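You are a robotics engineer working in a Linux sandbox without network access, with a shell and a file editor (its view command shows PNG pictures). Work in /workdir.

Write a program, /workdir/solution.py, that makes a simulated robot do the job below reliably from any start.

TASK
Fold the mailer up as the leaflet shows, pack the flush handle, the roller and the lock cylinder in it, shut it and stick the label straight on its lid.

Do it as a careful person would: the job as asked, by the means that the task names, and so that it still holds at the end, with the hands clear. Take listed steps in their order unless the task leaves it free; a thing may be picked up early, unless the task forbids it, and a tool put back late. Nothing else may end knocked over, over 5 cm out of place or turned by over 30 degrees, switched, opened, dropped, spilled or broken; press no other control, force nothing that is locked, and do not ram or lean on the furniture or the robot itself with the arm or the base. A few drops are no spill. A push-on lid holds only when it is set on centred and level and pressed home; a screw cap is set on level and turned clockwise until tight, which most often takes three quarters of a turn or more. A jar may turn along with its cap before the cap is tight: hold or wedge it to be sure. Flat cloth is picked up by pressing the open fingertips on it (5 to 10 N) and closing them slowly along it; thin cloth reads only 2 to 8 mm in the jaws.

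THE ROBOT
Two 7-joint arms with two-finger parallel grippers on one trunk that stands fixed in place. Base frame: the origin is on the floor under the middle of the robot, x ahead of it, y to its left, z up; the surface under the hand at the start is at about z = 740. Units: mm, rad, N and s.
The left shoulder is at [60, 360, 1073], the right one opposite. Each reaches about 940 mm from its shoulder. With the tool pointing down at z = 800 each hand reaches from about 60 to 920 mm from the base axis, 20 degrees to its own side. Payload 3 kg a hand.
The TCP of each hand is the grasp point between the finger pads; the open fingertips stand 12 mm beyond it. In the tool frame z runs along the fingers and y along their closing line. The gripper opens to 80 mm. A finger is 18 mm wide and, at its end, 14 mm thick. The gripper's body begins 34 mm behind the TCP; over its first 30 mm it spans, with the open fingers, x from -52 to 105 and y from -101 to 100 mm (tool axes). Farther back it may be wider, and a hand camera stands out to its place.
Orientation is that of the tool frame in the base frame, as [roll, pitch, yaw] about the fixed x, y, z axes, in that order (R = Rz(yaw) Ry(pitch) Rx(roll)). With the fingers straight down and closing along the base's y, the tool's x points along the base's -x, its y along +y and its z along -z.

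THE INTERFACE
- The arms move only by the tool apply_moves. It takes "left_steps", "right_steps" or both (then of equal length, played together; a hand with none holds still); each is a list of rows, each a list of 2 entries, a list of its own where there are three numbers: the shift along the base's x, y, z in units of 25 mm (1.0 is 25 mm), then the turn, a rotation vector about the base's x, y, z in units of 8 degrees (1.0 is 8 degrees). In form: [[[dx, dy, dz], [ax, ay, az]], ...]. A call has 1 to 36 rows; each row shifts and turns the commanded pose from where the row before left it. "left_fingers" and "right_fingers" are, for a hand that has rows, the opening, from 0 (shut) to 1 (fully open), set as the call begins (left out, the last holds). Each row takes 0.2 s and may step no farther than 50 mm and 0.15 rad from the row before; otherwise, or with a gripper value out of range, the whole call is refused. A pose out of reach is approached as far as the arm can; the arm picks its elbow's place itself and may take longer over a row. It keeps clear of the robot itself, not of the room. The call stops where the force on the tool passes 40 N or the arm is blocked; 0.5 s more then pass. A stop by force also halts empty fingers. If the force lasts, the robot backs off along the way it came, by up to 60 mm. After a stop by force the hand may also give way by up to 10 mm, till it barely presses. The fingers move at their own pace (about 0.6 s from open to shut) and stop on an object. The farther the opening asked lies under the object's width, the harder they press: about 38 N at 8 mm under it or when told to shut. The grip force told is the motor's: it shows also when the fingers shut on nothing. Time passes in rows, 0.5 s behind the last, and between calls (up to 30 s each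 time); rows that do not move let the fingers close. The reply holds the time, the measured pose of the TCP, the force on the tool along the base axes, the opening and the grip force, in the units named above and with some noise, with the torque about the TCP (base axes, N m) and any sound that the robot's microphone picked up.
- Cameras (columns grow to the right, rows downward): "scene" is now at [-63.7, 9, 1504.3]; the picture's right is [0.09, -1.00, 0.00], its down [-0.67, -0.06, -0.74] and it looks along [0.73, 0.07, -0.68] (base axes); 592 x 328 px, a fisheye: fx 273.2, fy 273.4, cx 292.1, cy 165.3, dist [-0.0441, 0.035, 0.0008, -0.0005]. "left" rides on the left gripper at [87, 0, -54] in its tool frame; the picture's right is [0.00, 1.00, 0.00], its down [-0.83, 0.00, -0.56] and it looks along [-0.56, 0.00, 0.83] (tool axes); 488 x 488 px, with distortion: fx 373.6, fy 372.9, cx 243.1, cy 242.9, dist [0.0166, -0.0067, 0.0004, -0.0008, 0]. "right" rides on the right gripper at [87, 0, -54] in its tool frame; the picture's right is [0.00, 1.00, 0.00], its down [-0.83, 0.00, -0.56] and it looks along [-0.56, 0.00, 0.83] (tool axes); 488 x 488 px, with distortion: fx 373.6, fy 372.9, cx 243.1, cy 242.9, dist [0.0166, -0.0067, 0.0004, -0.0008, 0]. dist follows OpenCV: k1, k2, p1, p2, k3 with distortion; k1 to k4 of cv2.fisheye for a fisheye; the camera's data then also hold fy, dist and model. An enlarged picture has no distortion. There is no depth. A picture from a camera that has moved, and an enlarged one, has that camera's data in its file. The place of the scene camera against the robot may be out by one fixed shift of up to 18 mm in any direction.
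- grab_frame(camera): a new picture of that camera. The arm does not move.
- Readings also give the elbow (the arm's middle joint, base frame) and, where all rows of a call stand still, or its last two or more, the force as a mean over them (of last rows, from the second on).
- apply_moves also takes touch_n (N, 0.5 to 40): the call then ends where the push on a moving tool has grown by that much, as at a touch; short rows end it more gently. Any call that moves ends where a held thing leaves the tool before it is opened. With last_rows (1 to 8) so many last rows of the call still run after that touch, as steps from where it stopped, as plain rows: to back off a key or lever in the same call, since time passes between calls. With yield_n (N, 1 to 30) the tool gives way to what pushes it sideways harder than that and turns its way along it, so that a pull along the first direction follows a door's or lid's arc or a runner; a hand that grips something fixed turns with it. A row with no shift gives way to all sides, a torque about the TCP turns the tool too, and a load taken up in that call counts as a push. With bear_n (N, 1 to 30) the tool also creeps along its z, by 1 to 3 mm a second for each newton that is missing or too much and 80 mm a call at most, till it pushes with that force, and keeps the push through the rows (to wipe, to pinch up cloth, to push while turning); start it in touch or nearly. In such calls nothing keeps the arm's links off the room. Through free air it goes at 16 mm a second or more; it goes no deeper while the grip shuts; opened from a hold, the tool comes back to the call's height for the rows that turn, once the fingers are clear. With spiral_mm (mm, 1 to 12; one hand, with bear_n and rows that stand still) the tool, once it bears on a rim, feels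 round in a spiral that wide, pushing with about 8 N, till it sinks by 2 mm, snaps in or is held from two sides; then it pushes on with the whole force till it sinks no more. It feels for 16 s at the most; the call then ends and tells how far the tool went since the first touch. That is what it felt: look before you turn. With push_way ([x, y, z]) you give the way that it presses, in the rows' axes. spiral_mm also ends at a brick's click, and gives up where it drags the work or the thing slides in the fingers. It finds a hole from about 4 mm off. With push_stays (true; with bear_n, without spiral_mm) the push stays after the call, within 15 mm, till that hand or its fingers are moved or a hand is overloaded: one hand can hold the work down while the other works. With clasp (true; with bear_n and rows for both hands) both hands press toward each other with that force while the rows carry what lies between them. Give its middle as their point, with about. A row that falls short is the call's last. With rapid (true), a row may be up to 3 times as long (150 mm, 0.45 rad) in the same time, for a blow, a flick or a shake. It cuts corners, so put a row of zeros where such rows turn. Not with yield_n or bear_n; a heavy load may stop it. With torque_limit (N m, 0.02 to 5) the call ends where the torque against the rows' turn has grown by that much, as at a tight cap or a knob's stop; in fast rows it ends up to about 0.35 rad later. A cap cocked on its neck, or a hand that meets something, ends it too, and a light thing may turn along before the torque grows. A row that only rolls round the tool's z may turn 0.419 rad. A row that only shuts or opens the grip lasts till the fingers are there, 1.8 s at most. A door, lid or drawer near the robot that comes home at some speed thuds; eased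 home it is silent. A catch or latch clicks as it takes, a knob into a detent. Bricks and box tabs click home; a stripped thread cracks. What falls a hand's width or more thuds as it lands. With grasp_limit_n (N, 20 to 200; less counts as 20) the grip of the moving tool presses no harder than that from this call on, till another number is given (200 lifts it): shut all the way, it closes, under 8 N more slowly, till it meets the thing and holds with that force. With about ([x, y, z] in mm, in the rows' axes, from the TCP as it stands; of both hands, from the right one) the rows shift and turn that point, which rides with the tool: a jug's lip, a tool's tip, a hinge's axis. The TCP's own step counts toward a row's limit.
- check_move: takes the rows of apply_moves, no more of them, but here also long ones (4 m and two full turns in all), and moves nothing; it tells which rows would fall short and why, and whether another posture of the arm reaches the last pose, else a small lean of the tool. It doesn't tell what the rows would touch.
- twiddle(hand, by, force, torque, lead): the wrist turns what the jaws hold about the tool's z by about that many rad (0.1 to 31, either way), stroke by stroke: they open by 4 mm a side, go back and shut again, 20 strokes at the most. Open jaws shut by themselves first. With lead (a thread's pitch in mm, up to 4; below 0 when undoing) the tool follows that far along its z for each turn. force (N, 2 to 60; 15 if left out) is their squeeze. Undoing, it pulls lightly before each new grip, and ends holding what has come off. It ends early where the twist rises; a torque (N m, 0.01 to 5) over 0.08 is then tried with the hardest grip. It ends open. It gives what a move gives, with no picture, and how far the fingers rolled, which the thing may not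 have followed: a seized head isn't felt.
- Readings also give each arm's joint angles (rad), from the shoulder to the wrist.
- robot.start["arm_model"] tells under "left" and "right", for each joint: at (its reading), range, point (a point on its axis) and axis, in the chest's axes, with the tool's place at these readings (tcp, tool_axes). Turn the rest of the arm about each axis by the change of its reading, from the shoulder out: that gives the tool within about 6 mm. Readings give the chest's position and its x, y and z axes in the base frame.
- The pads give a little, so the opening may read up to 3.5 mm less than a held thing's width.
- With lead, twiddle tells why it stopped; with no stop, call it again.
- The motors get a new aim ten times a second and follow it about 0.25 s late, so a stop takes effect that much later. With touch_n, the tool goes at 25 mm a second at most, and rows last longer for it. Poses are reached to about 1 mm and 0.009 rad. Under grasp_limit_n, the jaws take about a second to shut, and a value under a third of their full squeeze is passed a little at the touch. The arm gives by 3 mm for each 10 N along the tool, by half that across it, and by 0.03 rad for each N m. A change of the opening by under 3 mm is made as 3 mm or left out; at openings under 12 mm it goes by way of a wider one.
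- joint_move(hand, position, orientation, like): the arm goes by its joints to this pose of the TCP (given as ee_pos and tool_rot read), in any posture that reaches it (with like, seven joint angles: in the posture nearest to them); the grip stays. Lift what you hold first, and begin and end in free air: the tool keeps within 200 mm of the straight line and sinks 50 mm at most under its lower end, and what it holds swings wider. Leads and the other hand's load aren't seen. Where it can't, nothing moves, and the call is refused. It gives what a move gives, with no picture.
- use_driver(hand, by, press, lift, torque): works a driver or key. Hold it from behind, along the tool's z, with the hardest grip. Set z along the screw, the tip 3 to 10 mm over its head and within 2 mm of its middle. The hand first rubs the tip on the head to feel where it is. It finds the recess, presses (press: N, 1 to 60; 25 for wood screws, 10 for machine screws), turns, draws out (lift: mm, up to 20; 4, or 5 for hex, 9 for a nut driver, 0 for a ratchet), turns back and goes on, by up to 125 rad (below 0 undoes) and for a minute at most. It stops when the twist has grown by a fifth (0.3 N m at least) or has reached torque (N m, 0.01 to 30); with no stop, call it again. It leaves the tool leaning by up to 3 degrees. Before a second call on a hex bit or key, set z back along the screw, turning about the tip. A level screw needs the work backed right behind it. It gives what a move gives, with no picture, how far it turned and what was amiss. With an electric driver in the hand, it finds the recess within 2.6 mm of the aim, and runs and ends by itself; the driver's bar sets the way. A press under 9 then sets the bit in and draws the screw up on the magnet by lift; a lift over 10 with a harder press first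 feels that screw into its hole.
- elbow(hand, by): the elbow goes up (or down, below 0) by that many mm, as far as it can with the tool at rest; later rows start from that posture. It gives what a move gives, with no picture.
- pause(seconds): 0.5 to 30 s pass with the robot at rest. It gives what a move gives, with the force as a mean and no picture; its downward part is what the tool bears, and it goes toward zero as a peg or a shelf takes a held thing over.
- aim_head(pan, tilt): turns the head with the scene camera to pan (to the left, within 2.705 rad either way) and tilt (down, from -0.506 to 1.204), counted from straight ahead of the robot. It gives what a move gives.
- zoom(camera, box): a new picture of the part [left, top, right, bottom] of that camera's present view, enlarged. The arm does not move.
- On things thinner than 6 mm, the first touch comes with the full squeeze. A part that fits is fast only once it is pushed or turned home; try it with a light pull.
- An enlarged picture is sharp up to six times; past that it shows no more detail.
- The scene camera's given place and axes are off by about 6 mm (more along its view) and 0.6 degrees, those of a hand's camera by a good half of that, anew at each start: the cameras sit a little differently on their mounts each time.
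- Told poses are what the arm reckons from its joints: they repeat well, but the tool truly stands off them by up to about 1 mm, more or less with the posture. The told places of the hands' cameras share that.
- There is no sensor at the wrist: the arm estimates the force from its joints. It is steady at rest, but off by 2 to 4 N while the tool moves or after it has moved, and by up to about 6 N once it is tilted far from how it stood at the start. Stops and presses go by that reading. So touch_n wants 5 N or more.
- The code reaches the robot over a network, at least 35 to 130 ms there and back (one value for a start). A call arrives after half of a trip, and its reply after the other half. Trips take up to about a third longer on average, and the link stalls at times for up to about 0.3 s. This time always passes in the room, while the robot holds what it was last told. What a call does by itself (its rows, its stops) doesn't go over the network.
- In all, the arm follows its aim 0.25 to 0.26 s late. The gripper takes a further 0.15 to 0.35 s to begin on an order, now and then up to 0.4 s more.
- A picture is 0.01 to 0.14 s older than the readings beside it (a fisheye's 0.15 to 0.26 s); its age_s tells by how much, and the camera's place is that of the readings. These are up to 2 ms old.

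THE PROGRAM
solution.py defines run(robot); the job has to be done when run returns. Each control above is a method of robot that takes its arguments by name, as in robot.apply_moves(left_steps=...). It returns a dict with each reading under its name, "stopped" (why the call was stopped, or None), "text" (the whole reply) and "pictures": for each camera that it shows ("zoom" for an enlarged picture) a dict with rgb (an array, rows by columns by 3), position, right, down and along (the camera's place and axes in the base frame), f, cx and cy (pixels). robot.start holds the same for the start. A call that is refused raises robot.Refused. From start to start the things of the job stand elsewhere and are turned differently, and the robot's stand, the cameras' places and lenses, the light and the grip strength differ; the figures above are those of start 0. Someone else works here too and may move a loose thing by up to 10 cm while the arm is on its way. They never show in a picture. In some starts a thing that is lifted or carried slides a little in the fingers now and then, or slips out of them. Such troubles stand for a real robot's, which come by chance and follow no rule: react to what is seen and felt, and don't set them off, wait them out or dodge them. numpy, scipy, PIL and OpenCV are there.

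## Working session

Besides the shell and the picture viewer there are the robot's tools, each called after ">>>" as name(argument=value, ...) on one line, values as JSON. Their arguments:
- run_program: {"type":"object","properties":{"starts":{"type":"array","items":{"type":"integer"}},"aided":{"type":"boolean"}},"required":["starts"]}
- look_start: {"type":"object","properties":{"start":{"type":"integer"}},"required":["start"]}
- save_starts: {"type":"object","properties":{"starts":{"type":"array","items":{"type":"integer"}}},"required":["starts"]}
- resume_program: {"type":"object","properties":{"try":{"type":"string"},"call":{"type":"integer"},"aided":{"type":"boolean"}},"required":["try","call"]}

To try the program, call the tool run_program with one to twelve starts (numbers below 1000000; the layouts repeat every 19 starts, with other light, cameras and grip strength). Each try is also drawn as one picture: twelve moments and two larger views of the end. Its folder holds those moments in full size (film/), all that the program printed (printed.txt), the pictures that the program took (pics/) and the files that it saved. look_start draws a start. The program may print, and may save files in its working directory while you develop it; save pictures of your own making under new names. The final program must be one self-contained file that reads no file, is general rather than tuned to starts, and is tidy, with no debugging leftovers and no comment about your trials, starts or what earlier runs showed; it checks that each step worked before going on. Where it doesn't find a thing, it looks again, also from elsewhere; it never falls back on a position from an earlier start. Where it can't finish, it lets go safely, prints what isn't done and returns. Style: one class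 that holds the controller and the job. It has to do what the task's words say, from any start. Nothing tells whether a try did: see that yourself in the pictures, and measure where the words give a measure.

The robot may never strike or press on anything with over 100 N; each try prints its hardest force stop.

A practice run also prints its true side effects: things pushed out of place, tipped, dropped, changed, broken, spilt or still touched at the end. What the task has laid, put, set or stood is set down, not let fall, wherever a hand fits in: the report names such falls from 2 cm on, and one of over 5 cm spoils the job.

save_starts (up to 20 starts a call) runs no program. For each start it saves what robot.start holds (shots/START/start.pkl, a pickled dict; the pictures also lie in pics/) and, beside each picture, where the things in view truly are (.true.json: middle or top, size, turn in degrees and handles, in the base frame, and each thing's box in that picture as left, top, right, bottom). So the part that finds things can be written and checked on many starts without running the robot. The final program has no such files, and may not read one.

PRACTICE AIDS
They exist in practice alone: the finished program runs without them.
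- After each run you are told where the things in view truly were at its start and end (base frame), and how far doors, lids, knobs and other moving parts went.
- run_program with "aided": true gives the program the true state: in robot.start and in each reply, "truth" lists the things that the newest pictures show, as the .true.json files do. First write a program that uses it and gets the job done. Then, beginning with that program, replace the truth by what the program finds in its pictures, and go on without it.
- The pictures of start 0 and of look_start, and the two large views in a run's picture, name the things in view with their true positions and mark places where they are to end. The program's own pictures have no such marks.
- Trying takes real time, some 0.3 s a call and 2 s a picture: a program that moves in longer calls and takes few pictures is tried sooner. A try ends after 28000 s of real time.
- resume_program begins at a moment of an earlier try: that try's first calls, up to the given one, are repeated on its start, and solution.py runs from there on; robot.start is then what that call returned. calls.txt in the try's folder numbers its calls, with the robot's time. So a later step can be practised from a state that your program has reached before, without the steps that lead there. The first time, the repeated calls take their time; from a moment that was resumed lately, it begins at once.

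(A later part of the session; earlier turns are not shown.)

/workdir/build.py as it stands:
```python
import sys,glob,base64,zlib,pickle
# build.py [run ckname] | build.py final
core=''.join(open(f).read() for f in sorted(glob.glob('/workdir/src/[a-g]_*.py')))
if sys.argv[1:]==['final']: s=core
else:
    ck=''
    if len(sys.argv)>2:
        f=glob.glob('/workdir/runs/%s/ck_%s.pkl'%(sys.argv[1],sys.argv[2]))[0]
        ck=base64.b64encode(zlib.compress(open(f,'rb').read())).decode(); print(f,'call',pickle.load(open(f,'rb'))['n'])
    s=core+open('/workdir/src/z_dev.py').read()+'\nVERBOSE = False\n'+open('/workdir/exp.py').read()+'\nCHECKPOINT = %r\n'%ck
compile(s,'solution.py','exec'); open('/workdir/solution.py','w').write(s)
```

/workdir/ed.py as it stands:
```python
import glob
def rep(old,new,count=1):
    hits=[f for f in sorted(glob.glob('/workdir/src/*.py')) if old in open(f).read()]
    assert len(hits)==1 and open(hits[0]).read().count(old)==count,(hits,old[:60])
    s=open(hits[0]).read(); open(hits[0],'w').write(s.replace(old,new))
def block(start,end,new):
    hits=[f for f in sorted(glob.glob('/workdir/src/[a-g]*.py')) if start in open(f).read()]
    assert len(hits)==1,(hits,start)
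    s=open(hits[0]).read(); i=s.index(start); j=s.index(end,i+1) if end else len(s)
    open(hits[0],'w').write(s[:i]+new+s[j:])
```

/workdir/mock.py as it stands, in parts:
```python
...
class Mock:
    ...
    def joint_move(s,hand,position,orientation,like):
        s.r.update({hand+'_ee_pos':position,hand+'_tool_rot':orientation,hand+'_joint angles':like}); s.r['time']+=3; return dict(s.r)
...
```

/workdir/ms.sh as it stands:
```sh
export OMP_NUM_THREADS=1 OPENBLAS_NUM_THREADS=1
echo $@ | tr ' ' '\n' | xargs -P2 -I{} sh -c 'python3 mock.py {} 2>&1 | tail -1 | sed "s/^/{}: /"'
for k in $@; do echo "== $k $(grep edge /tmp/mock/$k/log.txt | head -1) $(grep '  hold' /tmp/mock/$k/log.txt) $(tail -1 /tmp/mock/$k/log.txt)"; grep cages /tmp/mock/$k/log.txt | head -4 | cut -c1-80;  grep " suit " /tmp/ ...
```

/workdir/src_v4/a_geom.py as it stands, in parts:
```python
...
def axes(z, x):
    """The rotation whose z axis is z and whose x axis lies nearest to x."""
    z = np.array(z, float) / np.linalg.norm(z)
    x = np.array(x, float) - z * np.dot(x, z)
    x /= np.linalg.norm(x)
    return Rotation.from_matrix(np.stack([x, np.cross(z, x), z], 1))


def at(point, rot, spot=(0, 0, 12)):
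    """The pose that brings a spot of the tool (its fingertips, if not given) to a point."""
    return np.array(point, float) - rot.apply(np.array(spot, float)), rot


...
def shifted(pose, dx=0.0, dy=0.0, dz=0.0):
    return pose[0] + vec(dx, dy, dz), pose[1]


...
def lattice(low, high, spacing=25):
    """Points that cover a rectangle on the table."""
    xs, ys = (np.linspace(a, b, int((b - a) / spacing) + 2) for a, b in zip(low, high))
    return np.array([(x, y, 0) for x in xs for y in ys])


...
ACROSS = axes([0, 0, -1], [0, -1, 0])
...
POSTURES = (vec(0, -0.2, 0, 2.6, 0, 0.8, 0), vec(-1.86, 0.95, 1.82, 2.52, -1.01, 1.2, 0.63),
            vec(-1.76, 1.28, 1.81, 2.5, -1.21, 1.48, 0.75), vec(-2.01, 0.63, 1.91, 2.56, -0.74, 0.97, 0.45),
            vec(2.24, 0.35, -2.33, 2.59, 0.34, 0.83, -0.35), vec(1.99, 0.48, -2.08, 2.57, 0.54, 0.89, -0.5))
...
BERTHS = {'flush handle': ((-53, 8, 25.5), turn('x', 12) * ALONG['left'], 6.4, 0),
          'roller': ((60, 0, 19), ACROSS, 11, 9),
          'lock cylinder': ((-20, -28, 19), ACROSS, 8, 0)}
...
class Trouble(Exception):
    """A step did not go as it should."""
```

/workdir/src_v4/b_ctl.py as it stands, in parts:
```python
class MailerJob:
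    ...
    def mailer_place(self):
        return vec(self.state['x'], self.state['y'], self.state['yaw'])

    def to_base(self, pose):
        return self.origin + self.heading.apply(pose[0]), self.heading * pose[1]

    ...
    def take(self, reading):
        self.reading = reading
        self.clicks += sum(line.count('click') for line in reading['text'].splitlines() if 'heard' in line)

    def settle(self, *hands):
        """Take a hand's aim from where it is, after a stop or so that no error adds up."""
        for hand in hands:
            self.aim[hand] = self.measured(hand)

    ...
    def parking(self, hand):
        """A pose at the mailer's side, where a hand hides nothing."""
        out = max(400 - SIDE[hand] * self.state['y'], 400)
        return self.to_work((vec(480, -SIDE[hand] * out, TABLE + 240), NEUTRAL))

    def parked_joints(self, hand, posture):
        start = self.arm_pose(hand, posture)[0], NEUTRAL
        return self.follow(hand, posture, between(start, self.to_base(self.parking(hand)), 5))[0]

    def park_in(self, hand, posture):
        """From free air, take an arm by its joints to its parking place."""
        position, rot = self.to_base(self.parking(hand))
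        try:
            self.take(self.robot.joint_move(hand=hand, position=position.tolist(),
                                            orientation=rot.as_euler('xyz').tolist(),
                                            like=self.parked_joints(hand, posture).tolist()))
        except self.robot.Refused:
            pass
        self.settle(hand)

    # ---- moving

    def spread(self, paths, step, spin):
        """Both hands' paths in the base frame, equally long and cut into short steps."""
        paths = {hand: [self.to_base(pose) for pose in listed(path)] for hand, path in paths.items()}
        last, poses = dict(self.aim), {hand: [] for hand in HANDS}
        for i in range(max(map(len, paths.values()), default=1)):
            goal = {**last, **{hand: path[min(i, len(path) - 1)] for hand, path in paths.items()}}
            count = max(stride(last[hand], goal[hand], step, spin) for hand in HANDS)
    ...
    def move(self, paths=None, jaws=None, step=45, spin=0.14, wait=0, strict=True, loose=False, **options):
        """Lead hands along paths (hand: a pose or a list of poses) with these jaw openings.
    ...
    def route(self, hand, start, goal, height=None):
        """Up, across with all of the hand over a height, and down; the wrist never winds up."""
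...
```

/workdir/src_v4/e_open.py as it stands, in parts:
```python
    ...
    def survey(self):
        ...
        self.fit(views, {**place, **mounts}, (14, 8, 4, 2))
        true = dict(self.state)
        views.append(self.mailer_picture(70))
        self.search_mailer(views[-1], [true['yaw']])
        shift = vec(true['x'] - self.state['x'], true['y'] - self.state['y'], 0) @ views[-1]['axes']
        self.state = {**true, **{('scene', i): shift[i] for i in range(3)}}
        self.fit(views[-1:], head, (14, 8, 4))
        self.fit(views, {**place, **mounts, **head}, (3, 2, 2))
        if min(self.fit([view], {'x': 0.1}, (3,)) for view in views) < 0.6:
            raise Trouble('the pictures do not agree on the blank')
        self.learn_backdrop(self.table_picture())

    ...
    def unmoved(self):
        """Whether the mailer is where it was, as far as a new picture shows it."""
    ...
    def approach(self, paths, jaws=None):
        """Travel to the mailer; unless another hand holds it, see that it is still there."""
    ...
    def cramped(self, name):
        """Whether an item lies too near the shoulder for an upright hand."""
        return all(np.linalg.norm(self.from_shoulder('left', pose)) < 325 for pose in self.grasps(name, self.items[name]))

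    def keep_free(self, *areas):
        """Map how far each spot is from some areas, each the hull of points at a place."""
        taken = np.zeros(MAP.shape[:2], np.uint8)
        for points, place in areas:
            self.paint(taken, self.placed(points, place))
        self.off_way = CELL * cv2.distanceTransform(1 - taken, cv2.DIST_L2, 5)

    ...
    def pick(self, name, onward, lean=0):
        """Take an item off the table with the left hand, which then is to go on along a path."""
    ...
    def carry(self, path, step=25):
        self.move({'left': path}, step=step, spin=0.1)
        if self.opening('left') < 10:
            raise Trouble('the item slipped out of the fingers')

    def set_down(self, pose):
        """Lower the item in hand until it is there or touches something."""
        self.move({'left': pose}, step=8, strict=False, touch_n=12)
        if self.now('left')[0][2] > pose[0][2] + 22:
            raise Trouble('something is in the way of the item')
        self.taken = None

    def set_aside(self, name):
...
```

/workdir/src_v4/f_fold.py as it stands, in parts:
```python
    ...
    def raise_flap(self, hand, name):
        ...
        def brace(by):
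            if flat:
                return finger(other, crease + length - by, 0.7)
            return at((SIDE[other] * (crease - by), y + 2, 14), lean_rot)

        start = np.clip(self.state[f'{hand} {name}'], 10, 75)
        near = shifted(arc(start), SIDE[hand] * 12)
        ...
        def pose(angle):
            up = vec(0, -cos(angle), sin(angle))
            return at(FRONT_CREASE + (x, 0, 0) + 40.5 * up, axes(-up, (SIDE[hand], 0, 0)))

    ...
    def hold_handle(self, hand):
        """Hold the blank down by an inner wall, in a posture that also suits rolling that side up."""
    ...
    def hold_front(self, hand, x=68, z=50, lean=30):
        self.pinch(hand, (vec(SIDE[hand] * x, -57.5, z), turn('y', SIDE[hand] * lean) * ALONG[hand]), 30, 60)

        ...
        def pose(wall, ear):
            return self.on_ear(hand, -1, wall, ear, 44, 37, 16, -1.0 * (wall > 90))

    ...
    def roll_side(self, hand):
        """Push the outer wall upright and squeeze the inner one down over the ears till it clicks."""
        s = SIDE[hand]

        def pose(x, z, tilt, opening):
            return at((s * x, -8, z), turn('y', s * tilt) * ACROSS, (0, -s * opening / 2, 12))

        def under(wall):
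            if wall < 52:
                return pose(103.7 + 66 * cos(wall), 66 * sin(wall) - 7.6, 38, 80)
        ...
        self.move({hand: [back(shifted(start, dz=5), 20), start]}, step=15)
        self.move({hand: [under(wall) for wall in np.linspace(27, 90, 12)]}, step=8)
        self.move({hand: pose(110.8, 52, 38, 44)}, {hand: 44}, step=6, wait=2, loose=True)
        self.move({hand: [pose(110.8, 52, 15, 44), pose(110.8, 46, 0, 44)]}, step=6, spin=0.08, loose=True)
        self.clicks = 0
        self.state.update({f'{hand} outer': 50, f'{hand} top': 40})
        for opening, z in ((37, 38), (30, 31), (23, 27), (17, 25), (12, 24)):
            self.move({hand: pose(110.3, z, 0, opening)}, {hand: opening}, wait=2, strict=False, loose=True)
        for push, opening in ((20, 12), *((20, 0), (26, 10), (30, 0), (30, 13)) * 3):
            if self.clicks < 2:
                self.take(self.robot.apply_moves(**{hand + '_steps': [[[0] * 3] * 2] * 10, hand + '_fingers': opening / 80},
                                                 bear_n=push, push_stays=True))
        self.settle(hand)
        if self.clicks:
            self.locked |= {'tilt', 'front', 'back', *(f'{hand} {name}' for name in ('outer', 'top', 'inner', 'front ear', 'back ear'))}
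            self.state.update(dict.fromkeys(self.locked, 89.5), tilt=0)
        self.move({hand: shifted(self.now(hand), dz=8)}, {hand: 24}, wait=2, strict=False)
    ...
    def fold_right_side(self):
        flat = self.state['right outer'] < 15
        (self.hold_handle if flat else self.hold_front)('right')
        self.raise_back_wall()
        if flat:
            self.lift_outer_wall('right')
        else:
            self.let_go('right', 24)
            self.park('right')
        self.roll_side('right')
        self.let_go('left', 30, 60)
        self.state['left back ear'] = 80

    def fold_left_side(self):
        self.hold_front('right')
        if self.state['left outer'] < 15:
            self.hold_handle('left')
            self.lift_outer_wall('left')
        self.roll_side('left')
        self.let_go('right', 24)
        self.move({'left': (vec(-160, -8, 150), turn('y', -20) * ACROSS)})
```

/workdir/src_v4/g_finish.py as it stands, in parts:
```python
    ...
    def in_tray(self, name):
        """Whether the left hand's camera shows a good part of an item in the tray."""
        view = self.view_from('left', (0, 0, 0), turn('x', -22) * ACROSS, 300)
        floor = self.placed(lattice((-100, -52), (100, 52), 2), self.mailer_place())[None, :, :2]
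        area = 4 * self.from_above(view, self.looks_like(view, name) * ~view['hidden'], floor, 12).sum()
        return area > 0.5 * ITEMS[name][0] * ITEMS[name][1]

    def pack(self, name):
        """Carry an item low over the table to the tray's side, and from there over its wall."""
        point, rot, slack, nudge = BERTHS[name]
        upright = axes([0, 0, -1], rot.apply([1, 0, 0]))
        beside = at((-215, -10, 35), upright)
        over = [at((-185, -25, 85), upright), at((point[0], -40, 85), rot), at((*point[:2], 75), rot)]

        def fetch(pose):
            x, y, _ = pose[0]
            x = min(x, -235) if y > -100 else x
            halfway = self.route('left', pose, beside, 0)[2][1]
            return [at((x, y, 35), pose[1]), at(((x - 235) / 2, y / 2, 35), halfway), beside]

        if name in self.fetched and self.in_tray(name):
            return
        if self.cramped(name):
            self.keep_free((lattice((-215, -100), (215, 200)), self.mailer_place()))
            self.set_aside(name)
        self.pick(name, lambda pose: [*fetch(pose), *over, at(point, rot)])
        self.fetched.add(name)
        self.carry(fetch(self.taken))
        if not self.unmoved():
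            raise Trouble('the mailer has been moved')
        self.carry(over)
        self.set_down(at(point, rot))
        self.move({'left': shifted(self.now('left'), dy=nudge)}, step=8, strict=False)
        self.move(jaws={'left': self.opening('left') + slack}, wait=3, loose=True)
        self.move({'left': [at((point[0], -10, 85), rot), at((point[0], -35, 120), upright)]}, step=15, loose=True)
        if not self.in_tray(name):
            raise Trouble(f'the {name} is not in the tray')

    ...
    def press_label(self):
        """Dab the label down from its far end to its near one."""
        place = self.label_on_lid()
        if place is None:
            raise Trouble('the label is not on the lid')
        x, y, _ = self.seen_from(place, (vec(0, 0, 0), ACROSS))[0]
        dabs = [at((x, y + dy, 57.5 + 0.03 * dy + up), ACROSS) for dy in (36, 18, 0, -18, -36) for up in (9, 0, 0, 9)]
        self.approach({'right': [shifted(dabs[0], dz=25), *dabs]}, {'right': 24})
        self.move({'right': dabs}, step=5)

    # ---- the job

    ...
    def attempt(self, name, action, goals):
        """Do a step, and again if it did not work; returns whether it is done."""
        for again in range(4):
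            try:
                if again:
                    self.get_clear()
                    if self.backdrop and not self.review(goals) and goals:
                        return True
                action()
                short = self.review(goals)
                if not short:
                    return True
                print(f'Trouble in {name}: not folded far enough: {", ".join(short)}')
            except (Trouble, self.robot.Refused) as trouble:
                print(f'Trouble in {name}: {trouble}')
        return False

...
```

```bash
cd /workdir && ls runs | grep 093 | sed 's/.*start//' | awk '{print $1, $1%19}' | tr '\n' ';'; cat > p1.py <<'EOF'
from ed import *
rep("for view in views) < 0.6:", "for view in views) < 0.35:")
block("    def park_in(self, hand, posture):", "    # ---- moving", '''    def park_in(self, hand, posture):
        """From free air, take an arm by its joints to its parking place, by way of other postures if need be."""
        position, rot = self.to_base(self.parking(hand))

        def swing(goal):
            with suppress(self.robot.Refused):
                self.take(self.robot.joint_move(hand=hand, position=position.tolist(),
                                                orientation=rot.as_euler('xyz').tolist(),
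                                                like=self.parked_joints(hand, goal).tolist()))
                return True
            return False

        swing(posture) or any(swing(POSTURES[i]) and swing(posture) for i in (1, 2, 0))
        self.settle(hand)

''')
rep("""        for push, opening in ((20, 12), *((20, 0), (26, 10), (30, 0), (30, 13)) * 3):""",
    """        for push, opening in ((20, 12), (30, 13), *((15, 0), (30, 0), (30, 13)) * 6):""")
rep("""        self.settle(hand)
        if not self.clicks:
            raise Trouble(f'the {hand} wall did not click home')
""", """        self.settle(hand)
        return self.clicks > 0

    def lock_side(self, hand):
        if not any(self.roll_side(hand) for _ in range(3)):
            raise Trouble(f'the {hand} wall did not click home')
""")
rep('''        """Push the outer wall upright and squeeze the inner one down over the ears till it clicks."""''',
    '''        """Push the outer wall upright and squeeze the inner one down over the ears; returns whether it clicked.

        The tabs land on the base beside their slots. Shut jaws draw them past the slots, and
        as the jaws part under a firm push, they drop in.
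        """''')
rep("self.roll_side('right')", "self.lock_side('right')")
rep("self.roll_side('left')", "self.lock_side('left')")
rep("""        (self.hold_handle if flat else self.hold_front)('right')
""", """        if flat:
            self.hold_handle('right')
        else:
            self.hold_front('right', 55, 58, 10)
""")
block("    def pack(self, name):", "        self.set_down(at(point, rot))", '''    def pack(self, name):
        """Carry an item low over the table to the tray's front or side, and from there over its wall."""
        point, rot, slack, nudge = BERTHS[name]
        upright = axes([0, 0, -1], rot.apply([1, 0, 0]))

        def way(pose):
            x, y, _ = pose[0]
            if y < -100 and x > -160:
                spots = [(x, min(y, -150))] * 4
            else:
                x = min(x, -235) if y > -100 else x
                spots = [(x, y), ((x - 235) / 2, y / 2), (-215, -10), (-185, -25)]
            halfway = self.route('left', pose, at((*spots[2], 35), upright), 0)[2][1]
            return [*(at((*spot, 35), turned) for spot, turned in zip(spots, (pose[1], halfway, upright))),
                    at((*spots[3], 85), upright), at((point[0], -40, 85), rot), at((*point[:2], 75), rot)]

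        if name in self.fetched and self.in_tray(name):
            return
        if self.cramped(name):
            self.keep_free((lattice((-215, -100), (215, 200)), self.mailer_place()))
            self.set_aside(name)
        self.pick(name, lambda pose: [*way(pose), at(point, rot)])
        self.fetched.add(name)
        self.carry(way(self.taken)[:3])
        if not self.unmoved():
            raise Trouble('the mailer has been moved')
        self.carry(way(self.taken)[3:])
''')
block("        dabs = [at((x, y + dy, 57.5", "    # ---- the job", '''        dabs = [at((x, y + dy, 57.5 + 0.03 * dy), ACROSS) for dy in (36, 18, 0, -18, -36)]
        self.approach({'right': [shifted(dabs[0], dz=35), *dabs]}, {'right': 24})
        for dab in dabs:
            self.move({'right': shifted(dab, dz=9)}, step=15)
            self.move({'right': dab}, step=2, touch_n=8, strict=False)
            self.move({'right': shifted(dab, dz=9)}, step=5)

''')
rep("for again in range(4):", "for again in range(6):")
EOF
python3 p1.py && python3 build.py && sh ms.sh 14 8 2>&1 | tail -20
```

```text
25 6;27 8;30 11;33 14;35 16;36 17;37 18;38 0;41 3;42 4;47 9;50 12;== 14   edge 244.0 start [ 373.9 -122.   -94. ] stage [ 378.  -60. -100.] work [418. -20. -90.] 4   hold (20, 1) end @547 t=1017
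  cages 4 [(3, {'left': ((-1, -1), 0), 'right': ((1, 1), 315)})]
  [92] suit right 0.19 True [ 332. -318.  765.] suit < raise_flap
  [132] suit left 0.29 True [468. 101. 810.] suit < rock_forward
  [134] suit right 0.35 True [ 407. -244.  810.] suit < rock_forward
  [207] suit left 0.37 True [359. 130. 819.] suit < pinch
  [250] suit right 0.32 True [ 352. -167.  830.] suit < pinch
== 8   edge 272.0 start [ 392.8 -132.  -101. ] stage [446. -60. -90.] work [446. -20. -90.] 6   hold (0, 1) end @555 t=1021
  cages 6 [(5, {'left': ((-1, -1), 0), 'right': ((1, 1), 0)}), (3, {'left': ((-1
  [128] suit left 0.32 True [504. 114. 810.] suit < rock_forward
  [130] suit right 0.19 True [ 505. -237.  810.] suit < rock_forward
```

>>> run_program(starts=[191,401,632,900,1112,1229,1478,1547,1819,1974,2112,2289], aided=true)

```text
start 191: the program ran to its end; ended at 1226 s after 570 calls; force stops 0; side effects: none; picture: runs/098_start191/film.png
truly, at the start (base frame, mm): mailer middle [396.0, -66.0, 741.0], turned -52.0 degrees; flush handle middle [277.0, 243.0, 748.0], turned 56.0 degrees; mailer inside top [399.0, -64.0, 743.0], turned -52.0 degrees; roller middle [629.0, 297.0, 748.0], turned -55.0 degrees; lock cylinder middle [359.0, 152.0, 747.0], turned -101.0 degrees; label middle [480.0, -371.0, 815.0], turned -82.0 degrees; mailer tuck flap middle [595.0, 87.0, 741.0], turned to -0.0 degrees (shut 90.0, open 0.0); mailer left lid wing middle [459.0, 132.0, 741.0], turned to 0.0 degrees (shut 90.0, open 0.0); label feeder middle [518.0, -366.0, 777.0], turned -82.0 degrees; mailer right inner wall middle [520.0, -227.0, 741.0], turned to 0.0 degrees (shut 90.0, open 0.0); mailer lid middle [531.0, 38.0, 741.0], turned to -0.0 degrees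 (shut 90.0, open 0.0); mailer right wall top middle [501.0, -202.0, 741.0], turned to 0.0 degrees (shut 90.0, open 0.0); leaflet middle [783.0, 31.0, 873.0], turned -90.0 degrees; mailer right outer wall middle [480.0, -176.0, 741.0], turned to -0.0 degrees (shut 90.0, open 0.0); mailer right back ear middle [542.0, -117.0, 741.0], turned to 0.0 degrees (shut 90.0, open 0.0); mailer left back ear middle [384.0, 88.0, 741.0], turned to 0.0 degrees (shut 90.0, open 0.0)
truly, at the end (base frame, mm): mailer middle [411.0, 23.0, 741.0], turned -94.0 degrees; label middle [405.0, 1.0, 800.0], turned -94.0 degrees; label feeder middle [518.0, -366.0, 777.0], turned -82.0 degrees; folded blue work t-shirt middle [458.0, 580.0, 769.0], turned -89.0 degrees; folded blue work t-shirt middle [453.0, 582.0, 749.0], turned -91.0 degrees; louvre slat middle [461.0, -645.0, 764.0], turned -90.0 degrees; louvre slat middle [431.0, -645.0, 764.0], turned -90.0 degrees; louvre slat middle [401.0, -645.0, 764.0], turned -90.0 degrees; white keeper strip middle [521.0, -640.0, 746.0], turned -1.0 degrees; louvre slat middle [371.0, -645.0, 764.0], turned -90.0 degrees; white keeper strip middle [573.0, -640.0, 746.0], turned 1.0 degrees; mailer left wall top middle [418.0, 128.0, 801.0], turned to 87.0 degrees (shut 90.0, open 0.0); louvre slat middle [341.0, -645.0, 764.0], turned -90.0 degrees; mailer left outer wall middle [418.0, 131.0, 771.0], turned to 89.5 degrees (shut 90.0, open 0.0); louvre slat middle [311.0, -645.0, 764.0], turned -90.0 degrees; mailer left inner wall middle [417.0, 124.0, 772.0], turned to 92.3 degrees (shut 90.0, open 0.0)
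truly, parts that move: mailer tuck flap turns from 90 (shut) to 0 (open) degrees: -0 at the start, -0.4 to 114.6 on the way, 88.1 at the end; mailer left lid wing turns from 90 (shut) to 0 (open) degrees: 0 at the start, -7.6 to 150.8 on the way, 89.4 at the end; mailer right inner wall turns from 90 (shut) to 0 (open) degrees: 0 at the start, 0 to 154.4 on the way, 94.8 at the end; mailer lid turns from 90 (shut) to 0 (open) degrees: -0 at the start, -89.8 to 91.5 on the way, 91.5 at the end; mailer right wall top turns from 90 (shut) to 0 (open) degrees: 0 at the start, 0 to 87 on the way, 84.5 at the end; mailer right outer wall turns from 90 (shut) to 0 (open) degrees: -0 at the start, -1.4 to 90.5 on the way, 89.6 at the end; mailer right back ear turns from 90 (shut) to 0 (open) degrees: 0 at the start, 0 to 146.6 on the way, 89.5 at the end; mailer left back ear turns from 90 (shut) to 0 (open) degrees: 0 at the start, 0 to 144.6 on the way, 89.5 at the end
Trouble in packing the flush handle: something is in the way of the item

start 401: the program ran to its end; ended at 1113 s after 557 calls; force stops 2, the hardest at 40 N; side effects: none; picture: runs/098_start401/film.png
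truly, at the start (base frame, mm): mailer middle [442.0, -182.0, 741.0], turned -80.0 degrees; flush handle middle [578.0, 88.0, 748.0], turned -88.0 degrees; mailer inside top [445.0, -181.0, 743.0], turned -80.0 degrees; roller middle [395.0, 200.0, 748.0], turned -30.0 degrees; lock cylinder middle [509.0, 224.0, 747.0], turned -69.0 degrees; label middle [644.0, -455.0, 815.0], turned -88.0 degrees; mailer right back ear middle [547.0, -296.0, 741.0], turned to 0.0 degrees (shut 90.0, open 0.0); mailer right outer wall middle [465.0, -318.0, 741.0], turned to 0.0 degrees (shut 90.0, open 0.0); mailer right wall top middle [470.0, -350.0, 741.0], turned to 0.0 degrees (shut 90.0, open 0.0); mailer right inner wall middle [476.0, -382.0, 741.0], turned to 0.0 degrees (shut 90.0, open 0.0); mailer right lid wing middle [630.0, -270.0, 741.0], turned to 0.0 degrees (shut 90.0, open 0.0); mailer back wall middle [526.0, -168.0, 741.0], turned to -0.0 degrees (shut 90.0, open 0.0); mailer right front ear middle [380.0, -324.0, 741.0], turned to -0.0 degrees (shut 90.0, open 0.0); mailer lid middle [610.0, -153.0, 741.0], turned to -0.0 degrees (shut 90.0, open 0.0); mailer front wall middle [357.0, -197.0, 741.0], turned to 0.0 degrees (shut 90.0, open 0.0); label feeder middle [682.0, -454.0, 777.0], turned -88.0 degrees
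truly, at the end (base frame, mm): mailer middle [474.0, -25.0, 741.0], turned -99.0 degrees; label middle [473.0, -42.0, 800.0], turned -100.0 degrees; folded blue work t-shirt middle [558.0, 480.0, 769.0], turned -89.0 degrees; folded blue work t-shirt middle [553.0, 482.0, 749.0], turned -91.0 degrees; label feeder middle [682.0, -454.0, 777.0], turned -88.0 degrees; mailer right wall top middle [457.0, -128.0, 801.0], turned to 85.0 degrees (shut 90.0, open 0.0); mailer right outer wall middle [457.0, -132.0, 771.0], turned to 89.5 degrees (shut 90.0, open 0.0); mailer right inner wall middle [458.0, -125.0, 772.0], turned to 94.3 degrees (shut 90.0, open 0.0); mailer right lid wing middle [459.0, -121.0, 776.0], turned to 89.0 degrees (shut 90.0, open 0.0); mailer left wall top middle [492.0, 79.0, 801.0], turned to 86.9 degrees (shut 90.0, open 0.0); mailer right front ear middle [426.0, -123.0, 770.0], turned to 89.5 degrees (shut 90.0, open 0.0); mailer left front ear middle [460.0, 84.0, 770.0], turned to 89.5 degrees (shut 90.0, open 0.0); mailer left outer wall middle [492.0, 83.0, 771.0], turned to 89.5 degrees (shut 90.0, open 0.0); mailer left inner wall middle [491.0, 75.0, 772.0], turned to 92.4 degrees (shut 90.0, open 0.0); louvre slat middle [471.0, -745.0, 764.0], turned -90.0 degrees; mailer left lid wing middle [491.0, 71.0, 777.0], turned to 89.0 degrees (shut 90.0, open 0.0)
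truly, parts that move: mailer right back ear turns from 90 (shut) to 0 (open) degrees: 0 at the start, 0 to 145.6 on the way, 89.5 at the end; mailer right outer wall turns from 90 (shut) to 0 (open) degrees: 0 at the start, -7.3 to 90.5 on the way, 89.5 at the end; mailer right wall top turns from 90 (shut) to 0 (open) degrees: 0 at the start, 0 to 87.4 on the way, 85 at the end; mailer right inner wall turns from 90 (shut) to 0 (open) degrees: 0 at the start, 0 to 154.3 on the way, 94.3 at the end; mailer right lid wing turns from 90 (shut) to 0 (open) degrees: 0 at the start, -0.1 to 149.5 on the way, 89 at the end; mailer back wall turns from 90 (shut) to 0 (open) degrees: -0 at the start, -0.1 to 91.3 on the way, 90.9 at the end; mailer right front ear turns from 90 (shut) to 0 (open) degrees: -0 at the start, -10 to 137.3 on the way, 89.5 at the end; mailer lid turns from 90 (shut) to 0 (open) degrees: -0 at the start, -88.7 to 91.5 on the way, 91.5 at the end
Trouble in making room: stopped in row 8 (right hand): the force on the tool passed its limit at 40 N (the rea

start 632: the program ran to its end; ended at 1262 s after 657 calls; force stops 4, the hardest at 52 N; side effects: sp label is still touched; picture: runs/098_start632/film.png
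truly, at the start (base frame, mm): mailer middle [345.0, -52.0, 741.0], turned -109.0 degrees; flush handle middle [593.0, 179.0, 748.0], turned -5.0 degrees; mailer inside top [349.0, -54.0, 743.0], turned -109.0 degrees; roller middle [427.0, 229.0, 748.0], turned -27.0 degrees; lock cylinder middle [317.0, 222.0, 747.0], turned -117.0 degrees; label middle [473.0, -422.0, 815.0], turned -61.0 degrees; mailer tuck flap middle [583.0, -135.0, 741.0], turned to -0.0 degrees (shut 90.0, open 0.0); mailer left inner wall middle [412.0, 139.0, 741.0], turned to 0.0 degrees (shut 90.0, open 0.0); mailer lid middle [506.0, -108.0, 741.0], turned to -0.0 degrees (shut 90.0, open 0.0); mailer left wall top middle [401.0, 109.0, 741.0], turned to 0.0 degrees (shut 90.0, open 0.0); mailer right lid wing middle [468.0, -221.0, 741.0], turned to 0.0 degrees (shut 90.0, open 0.0); mailer left back ear middle [468.0, 42.0, 741.0], turned to 0.0 degrees (shut 90.0, open 0.0); mailer left outer wall middle [390.0, 78.0, 741.0], turned to 0.0 degrees (shut 90.0, open 0.0); label feeder middle [506.0, -404.0, 777.0], turned -61.0 degrees; mailer left lid wing middle [546.0, 3.0, 741.0], turned to 0.0 degrees (shut 90.0, open 0.0); mailer back wall middle [427.0, -81.0, 741.0], turned to -0.0 degrees (shut 90.0, open 0.0)
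truly, at the end (base frame, mm): label middle [477.0, -379.0, 938.0], turned 180.0 degrees; label feeder middle [508.0, -402.0, 777.0], turned -61.0 degrees; folded blue work t-shirt middle [458.0, 580.0, 769.0], turned -89.0 degrees; folded blue work t-shirt middle [453.0, 582.0, 749.0], turned -91.0 degrees; louvre slat middle [461.0, -645.0, 764.0], turned -90.0 degrees; louvre slat middle [431.0, -645.0, 764.0], turned -90.0 degrees; louvre slat middle [401.0, -645.0, 764.0], turned -90.0 degrees; white keeper strip middle [521.0, -640.0, 746.0], turned -1.0 degrees; louvre slat middle [371.0, -645.0, 764.0], turned -90.0 degrees; white keeper strip middle [573.0, -640.0, 746.0], turned 1.0 degrees; mailer left wall top middle [443.0, 106.0, 801.0], turned to 87.3 degrees (shut 90.0, open 0.0); mailer right wall top middle [436.0, -104.0, 801.0], turned to 85.5 degrees (shut 90.0, open 0.0); louvre slat middle [341.0, -645.0, 764.0], turned -90.0 degrees; mailer left outer wall middle [443.0, 110.0, 771.0], turned to 89.5 degrees (shut 90.0, open 0.0); mailer right outer wall middle [436.0, -107.0, 771.0], turned to 89.5 degrees (shut 90.0, open 0.0); mailer left inner wall middle [443.0, 103.0, 772.0], turned to 92.0 degrees (shut 90.0, open 0.0)
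truly, parts that move: mailer tuck flap turns from 90 (shut) to 0 (open) degrees: -0 at the start, -0 to 114.1 on the way, 88.1 at the end; mailer left inner wall turns from 90 (shut) to 0 (open) degrees: 0 at the start, 0 to 154.3 on the way, 92 at the end; mailer lid turns from 90 (shut) to 0 (open) degrees: -0 at the start, -88.9 to 91.5 on the way, 91.4 at the end; mailer left wall top turns from 90 (shut) to 0 (open) degrees: 0 at the start, 0 to 89.6 on the way, 87.3 at the end; mailer right lid wing turns from 90 (shut) to 0 (open) degrees: 0 at the start, 0 to 150.2 on the way, 89 at the end; mailer left back ear turns from 90 (shut) to 0 (open) degrees: 0 at the start, 0 to 144.4 on the way, 89.5 at the end; mailer left outer wall turns from 90 (shut) to 0 (open) degrees: 0 at the start, -1.7 to 90.5 on the way, 89.5 at the end; mailer left lid wing turns from 90 (shut) to 0 (open) degrees: 0 at the start, -6.6 to 151.3 on the way, 89.5 at the end
Trouble in making room: stopped in row 4 (right hand): the force on the tool passed its limit at 40 N (the rea
Trouble in making room: stopped in row 8 (right hand): the force on the tool passed its limit at 40 N (the rea
Trouble in sticking the label on: stopped in row 5 (right hand): the force on the tool passed its limit at 52 
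Trouble in sticking the label on: the label is not on the lid
Trouble in sticking the label on: the label is not on the lid
Trouble in sticking the label on: the label is not in sight
Trouble in sticking the label on: the label is not in sight
Trouble in sticking the label on: the label is not in sight
Not done: sticking the label on, pressing the label down

start 900: the program ran to its end; ended at 1100 s after 544 calls; force stops 0; side effects: none; picture: runs/098_start900/film.png
truly, at the start (base frame, mm): mailer middle [569.0, 109.0, 741.0], turned 162.0 degrees; flush handle middle [752.0, 292.0, 748.0], turned -169.0 degrees; mailer inside top [568.0, 105.0, 743.0], turned 162.0 degrees; roller middle [483.0, 333.0, 748.0], turned -113.0 degrees; lock cylinder middle [568.0, 284.0, 747.0], turned -60.0 degrees; label middle [602.0, -318.0, 815.0], turned -97.0 degrees; label feeder middle [640.0, -323.0, 777.0], turned -97.0 degrees; mailer left lid wing middle [628.0, -91.0, 741.0], turned to 0.0 degrees (shut 90.0, open 0.0); mailer tuck flap middle [490.0, -129.0, 741.0], turned to -0.0 degrees (shut 90.0, open 0.0); mailer left back ear middle [666.0, -12.0, 741.0], turned to 0.0 degrees (shut 90.0, open 0.0); mailer lid middle [516.0, -53.0, 741.0], turned to -0.0 degrees (shut 90.0, open 0.0); mailer back wall middle [542.0, 27.0, 741.0], turned to -0.0 degrees (shut 90.0, open 0.0); mailer left wall top middle [731.0, 56.0, 741.0], turned to 0.0 degrees (shut 90.0, open 0.0); mailer left outer wall middle [700.0, 66.0, 741.0], turned to -0.0 degrees (shut 90.0, open 0.0); mailer left inner wall middle [762.0, 45.0, 741.0], turned to 0.0 degrees (shut 90.0, open 0.0); mailer right front ear middle [472.0, 230.0, 741.0], turned to -0.0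 degrees (shut 90.0, open 0.0)
truly, at the end (base frame, mm): mailer middle [453.0, 60.0, 741.0], turned -97.0 degrees; label middle [448.0, 45.0, 800.0], turned -98.0 degrees; label feeder middle [640.0, -323.0, 777.0], turned -97.0 degrees; louvre slat middle [491.0, -595.0, 764.0], turned -90.0 degrees; louvre slat middle [461.0, -595.0, 764.0], turned -90.0 degrees; folded blue work t-shirt middle [608.0, 630.0, 769.0], turned -89.0 degrees; louvre slat middle [521.0, -595.0, 764.0], turned -90.0 degrees; louvre slat middle [431.0, -595.0, 764.0], turned -90.0 degrees; louvre slat middle [551.0, -595.0, 764.0], turned -90.0 degrees; louvre slat middle [581.0, -595.0, 764.0], turned -90.0 degrees; folded blue work t-shirt middle [603.0, 632.0, 749.0], turned -91.0 degrees; louvre slat middle [611.0, -595.0, 764.0], turned -90.0 degrees; mailer left wall top middle [467.0, 164.0, 801.0], turned to 87.5 degrees (shut 90.0, open 0.0); white keeper strip middle [671.0, -590.0, 746.0], turned -1.0 degrees; mailer left outer wall middle [467.0, 168.0, 771.0], turned to 89.5 degrees (shut 90.0, open 0.0); mailer left front ear middle [435.0, 168.0, 770.0], turned to 89.5 degrees (shut 90.0, open 0.0)
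truly, parts that move: mailer left lid wing turns from 90 (shut) to 0 (open) degrees: 0 at the start, -7.2 to 149.9 on the way, 89 at the end; mailer tuck flap turns from 90 (shut) to 0 (open) degrees: -0 at the start, -2.5 to 114.4 on the way, 88.1 at the end; mailer left back ear turns from 90 (shut) to 0 (open) degrees: 0 at the start, 0 to 144.5 on the way, 89.5 at the end; mailer lid turns from 90 (shut) to 0 (open) degrees: -0 at the start, -89.9 to 91.5 on the way, 91.5 at the end; mailer back wall turns from 90 (shut) to 0 (open) degrees: -0 at the start, -0.1 to 91.3 on the way, 90.9 at the end; mailer left wall top turns from 90 (shut) to 0 (open) degrees: 0 at the start, 0 to 89.4 on the way, 87.5 at the end; mailer left outer wall turns from 90 (shut) to 0 (open) degrees: -0 at the start, -5.7 to 90.5 on the way, 89.5 at the end; mailer left inner wall turns from 90 (shut) to 0 (open) degrees: 0 at the start, 0 to 154.3 on the way, 91.7 at the end

start 1112: the program ran to its end; ended at 176 s after 166 calls; force stops 6, the hardest at 40 N; side effects: none; picture: runs/098_start1112/film.png
truly, at the start (base frame, mm): mailer middle [531.0, -124.0, 741.0], turned -86.0 degrees; flush handle middle [750.0, 133.0, 748.0], turned 94.0 degrees; mailer inside top [535.0, -124.0, 743.0], turned -86.0 degrees; roller middle [375.0, 151.0, 748.0], turned 123.0 degrees; lock cylinder middle [467.0, 181.0, 747.0], turned -46.0 degrees; label middle [656.0, -441.0, 815.0], turned -95.0 degrees; mailer right outer wall middle [541.0, -262.0, 741.0], turned to -0.0 degrees (shut 90.0, open 0.0); mailer right wall top middle [543.0, -295.0, 741.0], turned to 0.0 degrees (shut 90.0, open 0.0); mailer right back ear middle [625.0, -248.0, 741.0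], turned to 0.0 degrees (shut 90.0, open 0.0); mailer right front ear middle [456.0, -259.0, 741.0], turned to -0.0 degrees (shut 90.0, open 0.0); mailer right inner wall middle [545.0, -327.0, 741.0], turned to 0.0 degrees (shut 90.0, open 0.0); mailer back wall middle [617.0, -118.0, 741.0], turned to -0.0 degrees (shut 90.0, open 0.0); mailer front wall middle [446.0, -130.0, 741.0], turned to 0.0 degrees (shut 90.0, open 0.0); mailer right lid wing middle [710.0, -231.0, 741.0], turned to 0.0 degrees (shut 90.0, open 0.0); mailer lid middle [701.0, -113.0, 741.0], turned to -0.0 degrees (shut 90.0, open 0.0); label feeder middle [694.0, -445.0, 777.0], turned -95.0 degrees
truly, at the end (base frame, mm): mailer middle [531.0, -124.0, 741.0], turned -86.0 degrees; flush handle middle [750.0, 133.0, 748.0], turned 94.0 degrees; mailer inside top [535.0, -124.0, 743.0], turned -86.0 degrees; roller middle [564.0, 254.0, 748.0], turned 179.0 degrees; lock cylinder middle [682.0, 205.0, 747.0], turned -89.0 degrees; label middle [657.0, -441.0, 815.0], turned -96.0 degrees; folded blue work t-shirt middle [558.0, 480.0, 769.0], turned -89.0 degrees; folded blue work t-shirt middle [553.0, 482.0, 749.0], turned -91.0 degrees; label feeder middle [694.0, -445.0, 777.0], turned -96.0 degrees; louvre slat middle [471.0, -745.0, 764.0], turned -90.0 degrees; louvre slat middle [501.0, -745.0, 764.0], turned -90.0 degrees; louvre slat middle [441.0, -745.0, 764.0], turned -90.0 degrees; louvre slat middle [531.0, -745.0, 764.0], turned -90.0 degrees; louvre slat middle [411.0, -745.0, 764.0], turned -90.0 degrees; mailer right inner wall middle [545.0, -327.0, 741.0], turned to 0.0 degrees (shut 90.0, open 0.0); louvre slat middle [561.0, -745.0, 764.0], turned -90.0 degrees
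truly, parts that move: mailer right outer wall turns from 90 (shut) to 0 (open) degrees: -0 at the start, -0 to -0 on the way, -0 at the end; mailer right wall top turns from 90 (shut) to 0 (open) degrees: 0 at the start, 0 to 0 on the way, 0 at the end; mailer right back ear turns from 90 (shut) to 0 (open) degrees: 0 at the start, 0 to 0 on the way, 0 at the end; mailer right front ear turns from 90 (shut) to 0 (open) degrees: -0 at the start, -0 to -0 on the way, -0 at the end; mailer right inner wall turns from 90 (shut) to 0 (open) degrees: 0 at the start, 0 to 0 on the way, 0 at the end; mailer back wall turns from 90 (shut) to 0 (open) degrees: -0 at the start, -0 to -0 on the way, -0 at the end; mailer front wall turns from 90 (shut) to 0 (open) degrees: 0 at the start, 0 to 0 on the way, 0 at the end; mailer right lid wing turns from 90 (shut) to 0 (open) degrees: 0 at the start, 0 to 0 on the way, 0 at the end
Trouble in making room: stopped in row 3 (right hand): the force on the tool passed its limit at 40 N (the rea
Trouble in making room: stopped in row 3 (right hand): the force on the tool passed its limit at 40 N (the rea
Trouble in making room: stopped in row 3 (right hand): the force on the tool passed its limit at 40 N (the rea
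Trouble in making room: stopped in row 3 (right hand): the force on the tool passed its limit at 40 N (the rea
Trouble in making room: stopped in row 3 (right hand): the force on the tool passed its limit at 40 N (the rea
Trouble in making room: stopped in row 3 (right hand): the force on the tool passed its limit at 40 N (the rea
Not done: making room, creasing the right inner wall, creasing the left inner wall, creasing the front wall, f

start 1229: the program ran to its end; ended at 1159 s after 591 calls; force stops 2, the hardest at 57 N; side effects: none; picture: runs/098_start1229/film.png
truly, at the start (base frame, mm): mailer middle [434.0, 32.0, 741.0], turned -126.0 degrees; flush handle middle [716.0, 241.0, 748.0], turned -165.0 degrees; mailer inside top [437.0, 30.0, 743.0], turned -126.0 degrees; roller middle [340.0, 270.0, 748.0], turned 30.0 degrees; lock cylinder middle [427.0, 263.0, 747.0], turned -80.0 degrees; label middle [405.0, -416.0, 815.0], turned -93.0 degrees; mailer lid middle [571.0, -69.0, 741.0], turned to -0.0 degrees (shut 90.0, open 0.0); mailer right lid wing middle [502.0, -165.0, 741.0], turned to 0.0 degrees (shut 90.0, open 0.0); mailer back wall middle [504.0, -19.0, 741.0], turned to -0.0 degrees (shut 90.0, open 0.0); mailer tuck flap middle [637.0, -117.0, 741.0], turned to -0.0 degrees (shut 90.0, open 0.0); mailer right back ear middle [425.0, -123.0, 741.0], turned to 0.0 degrees (shut 90.0, open 0.0); mailer left lid wing middle [642.0, 26.0, 741.0], turned to 0.0 degrees (shut 90.0, open 0.0); mailer left front ear middle [443.0, 187.0, 741.0], turned to -0.0 degrees (shut 90.0, open 0.0); mailer right outer wall middle [352.0, -79.0, 741.0], turned to -0.0 degrees (shut 90.0, open 0.0); leaflet middle [807.0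, -132.0, 873.0], turned -99.0 degrees; mailer left inner wall middle [554.0, 196.0, 741.0], turned to 0.0 degrees (shut 90.0, open 0.0)
truly, at the end (base frame, mm): label middle [386.0, -258.0, 740.0], turned 9.0 degrees; label feeder middle [443.0, -418.0, 777.0], turned -93.0 degrees; folded blue work t-shirt middle [508.0, 580.0, 769.0], turned -89.0 degrees; folded blue work t-shirt middle [503.0, 582.0, 749.0], turned -91.0 degrees; louvre slat middle [481.0, -645.0, 764.0], turned -90.0 degrees; louvre slat middle [451.0, -645.0, 764.0], turned -90.0 degrees; louvre slat middle [511.0, -645.0, 764.0], turned -90.0 degrees; louvre slat middle [421.0, -645.0, 764.0], turned -90.0 degrees; louvre slat middle [391.0, -645.0, 764.0], turned -90.0 degrees; white keeper strip middle [571.0, -640.0, 746.0], turned -1.0 degrees; louvre slat middle [361.0, -645.0, 764.0], turned -90.0 degrees; louvre slat middle [331.0, -645.0, 764.0], turned -90.0 degrees; white keeper strip middle [623.0, -640.0, 746.0], turned 1.0 degrees; mailer right wall top middle [445.0, -131.0, 801.0], turned to 85.6 degrees (shut 90.0, open 0.0); mailer right outer wall middle [445.0, -134.0, 771.0], turned to 89.5 degrees (shut 90.0, open 0.0); mailer right inner wall middle [445.0, -127.0, 772.0], turned to 93.7 degrees (shut 90.0, open 0.0)
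truly, parts that move: mailer lid turns from 90 (shut) to 0 (open) degrees: -0 at the start, -89.8 to 91.5 on the way, 91.5 at the end; mailer right lid wing turns from 90 (shut) to 0 (open) degrees: 0 at the start, -0.1 to 150.5 on the way, 89.4 at the end; mailer back wall turns from 90 (shut) to 0 (open) degrees: -0 at the start, -0.1 to 91.3 on the way, 90.9 at the end; mailer tuck flap turns from 90 (shut) to 0 (open) degrees: -0 at the start, -0.1 to 114.6 on the way, 88.1 at the end; mailer right back ear turns from 90 (shut) to 0 (open) degrees: 0 at the start, -0.1 to 146.1 on the way, 89.5 at the end; mailer left lid wing turns from 90 (shut) to 0 (open) degrees: 0 at the start, -7.6 to 151.3 on the way, 89.8 at the end; mailer left front ear turns from 90 (shut) to 0 (open) degrees: -0 at the start, -97 to 137.4 on the way, 89.5 at the end; mailer right outer wall turns from 90 (shut) to 0 (open) degrees: -0 at the start, -2.9 to 90.5 on the way, 89.5 at the end
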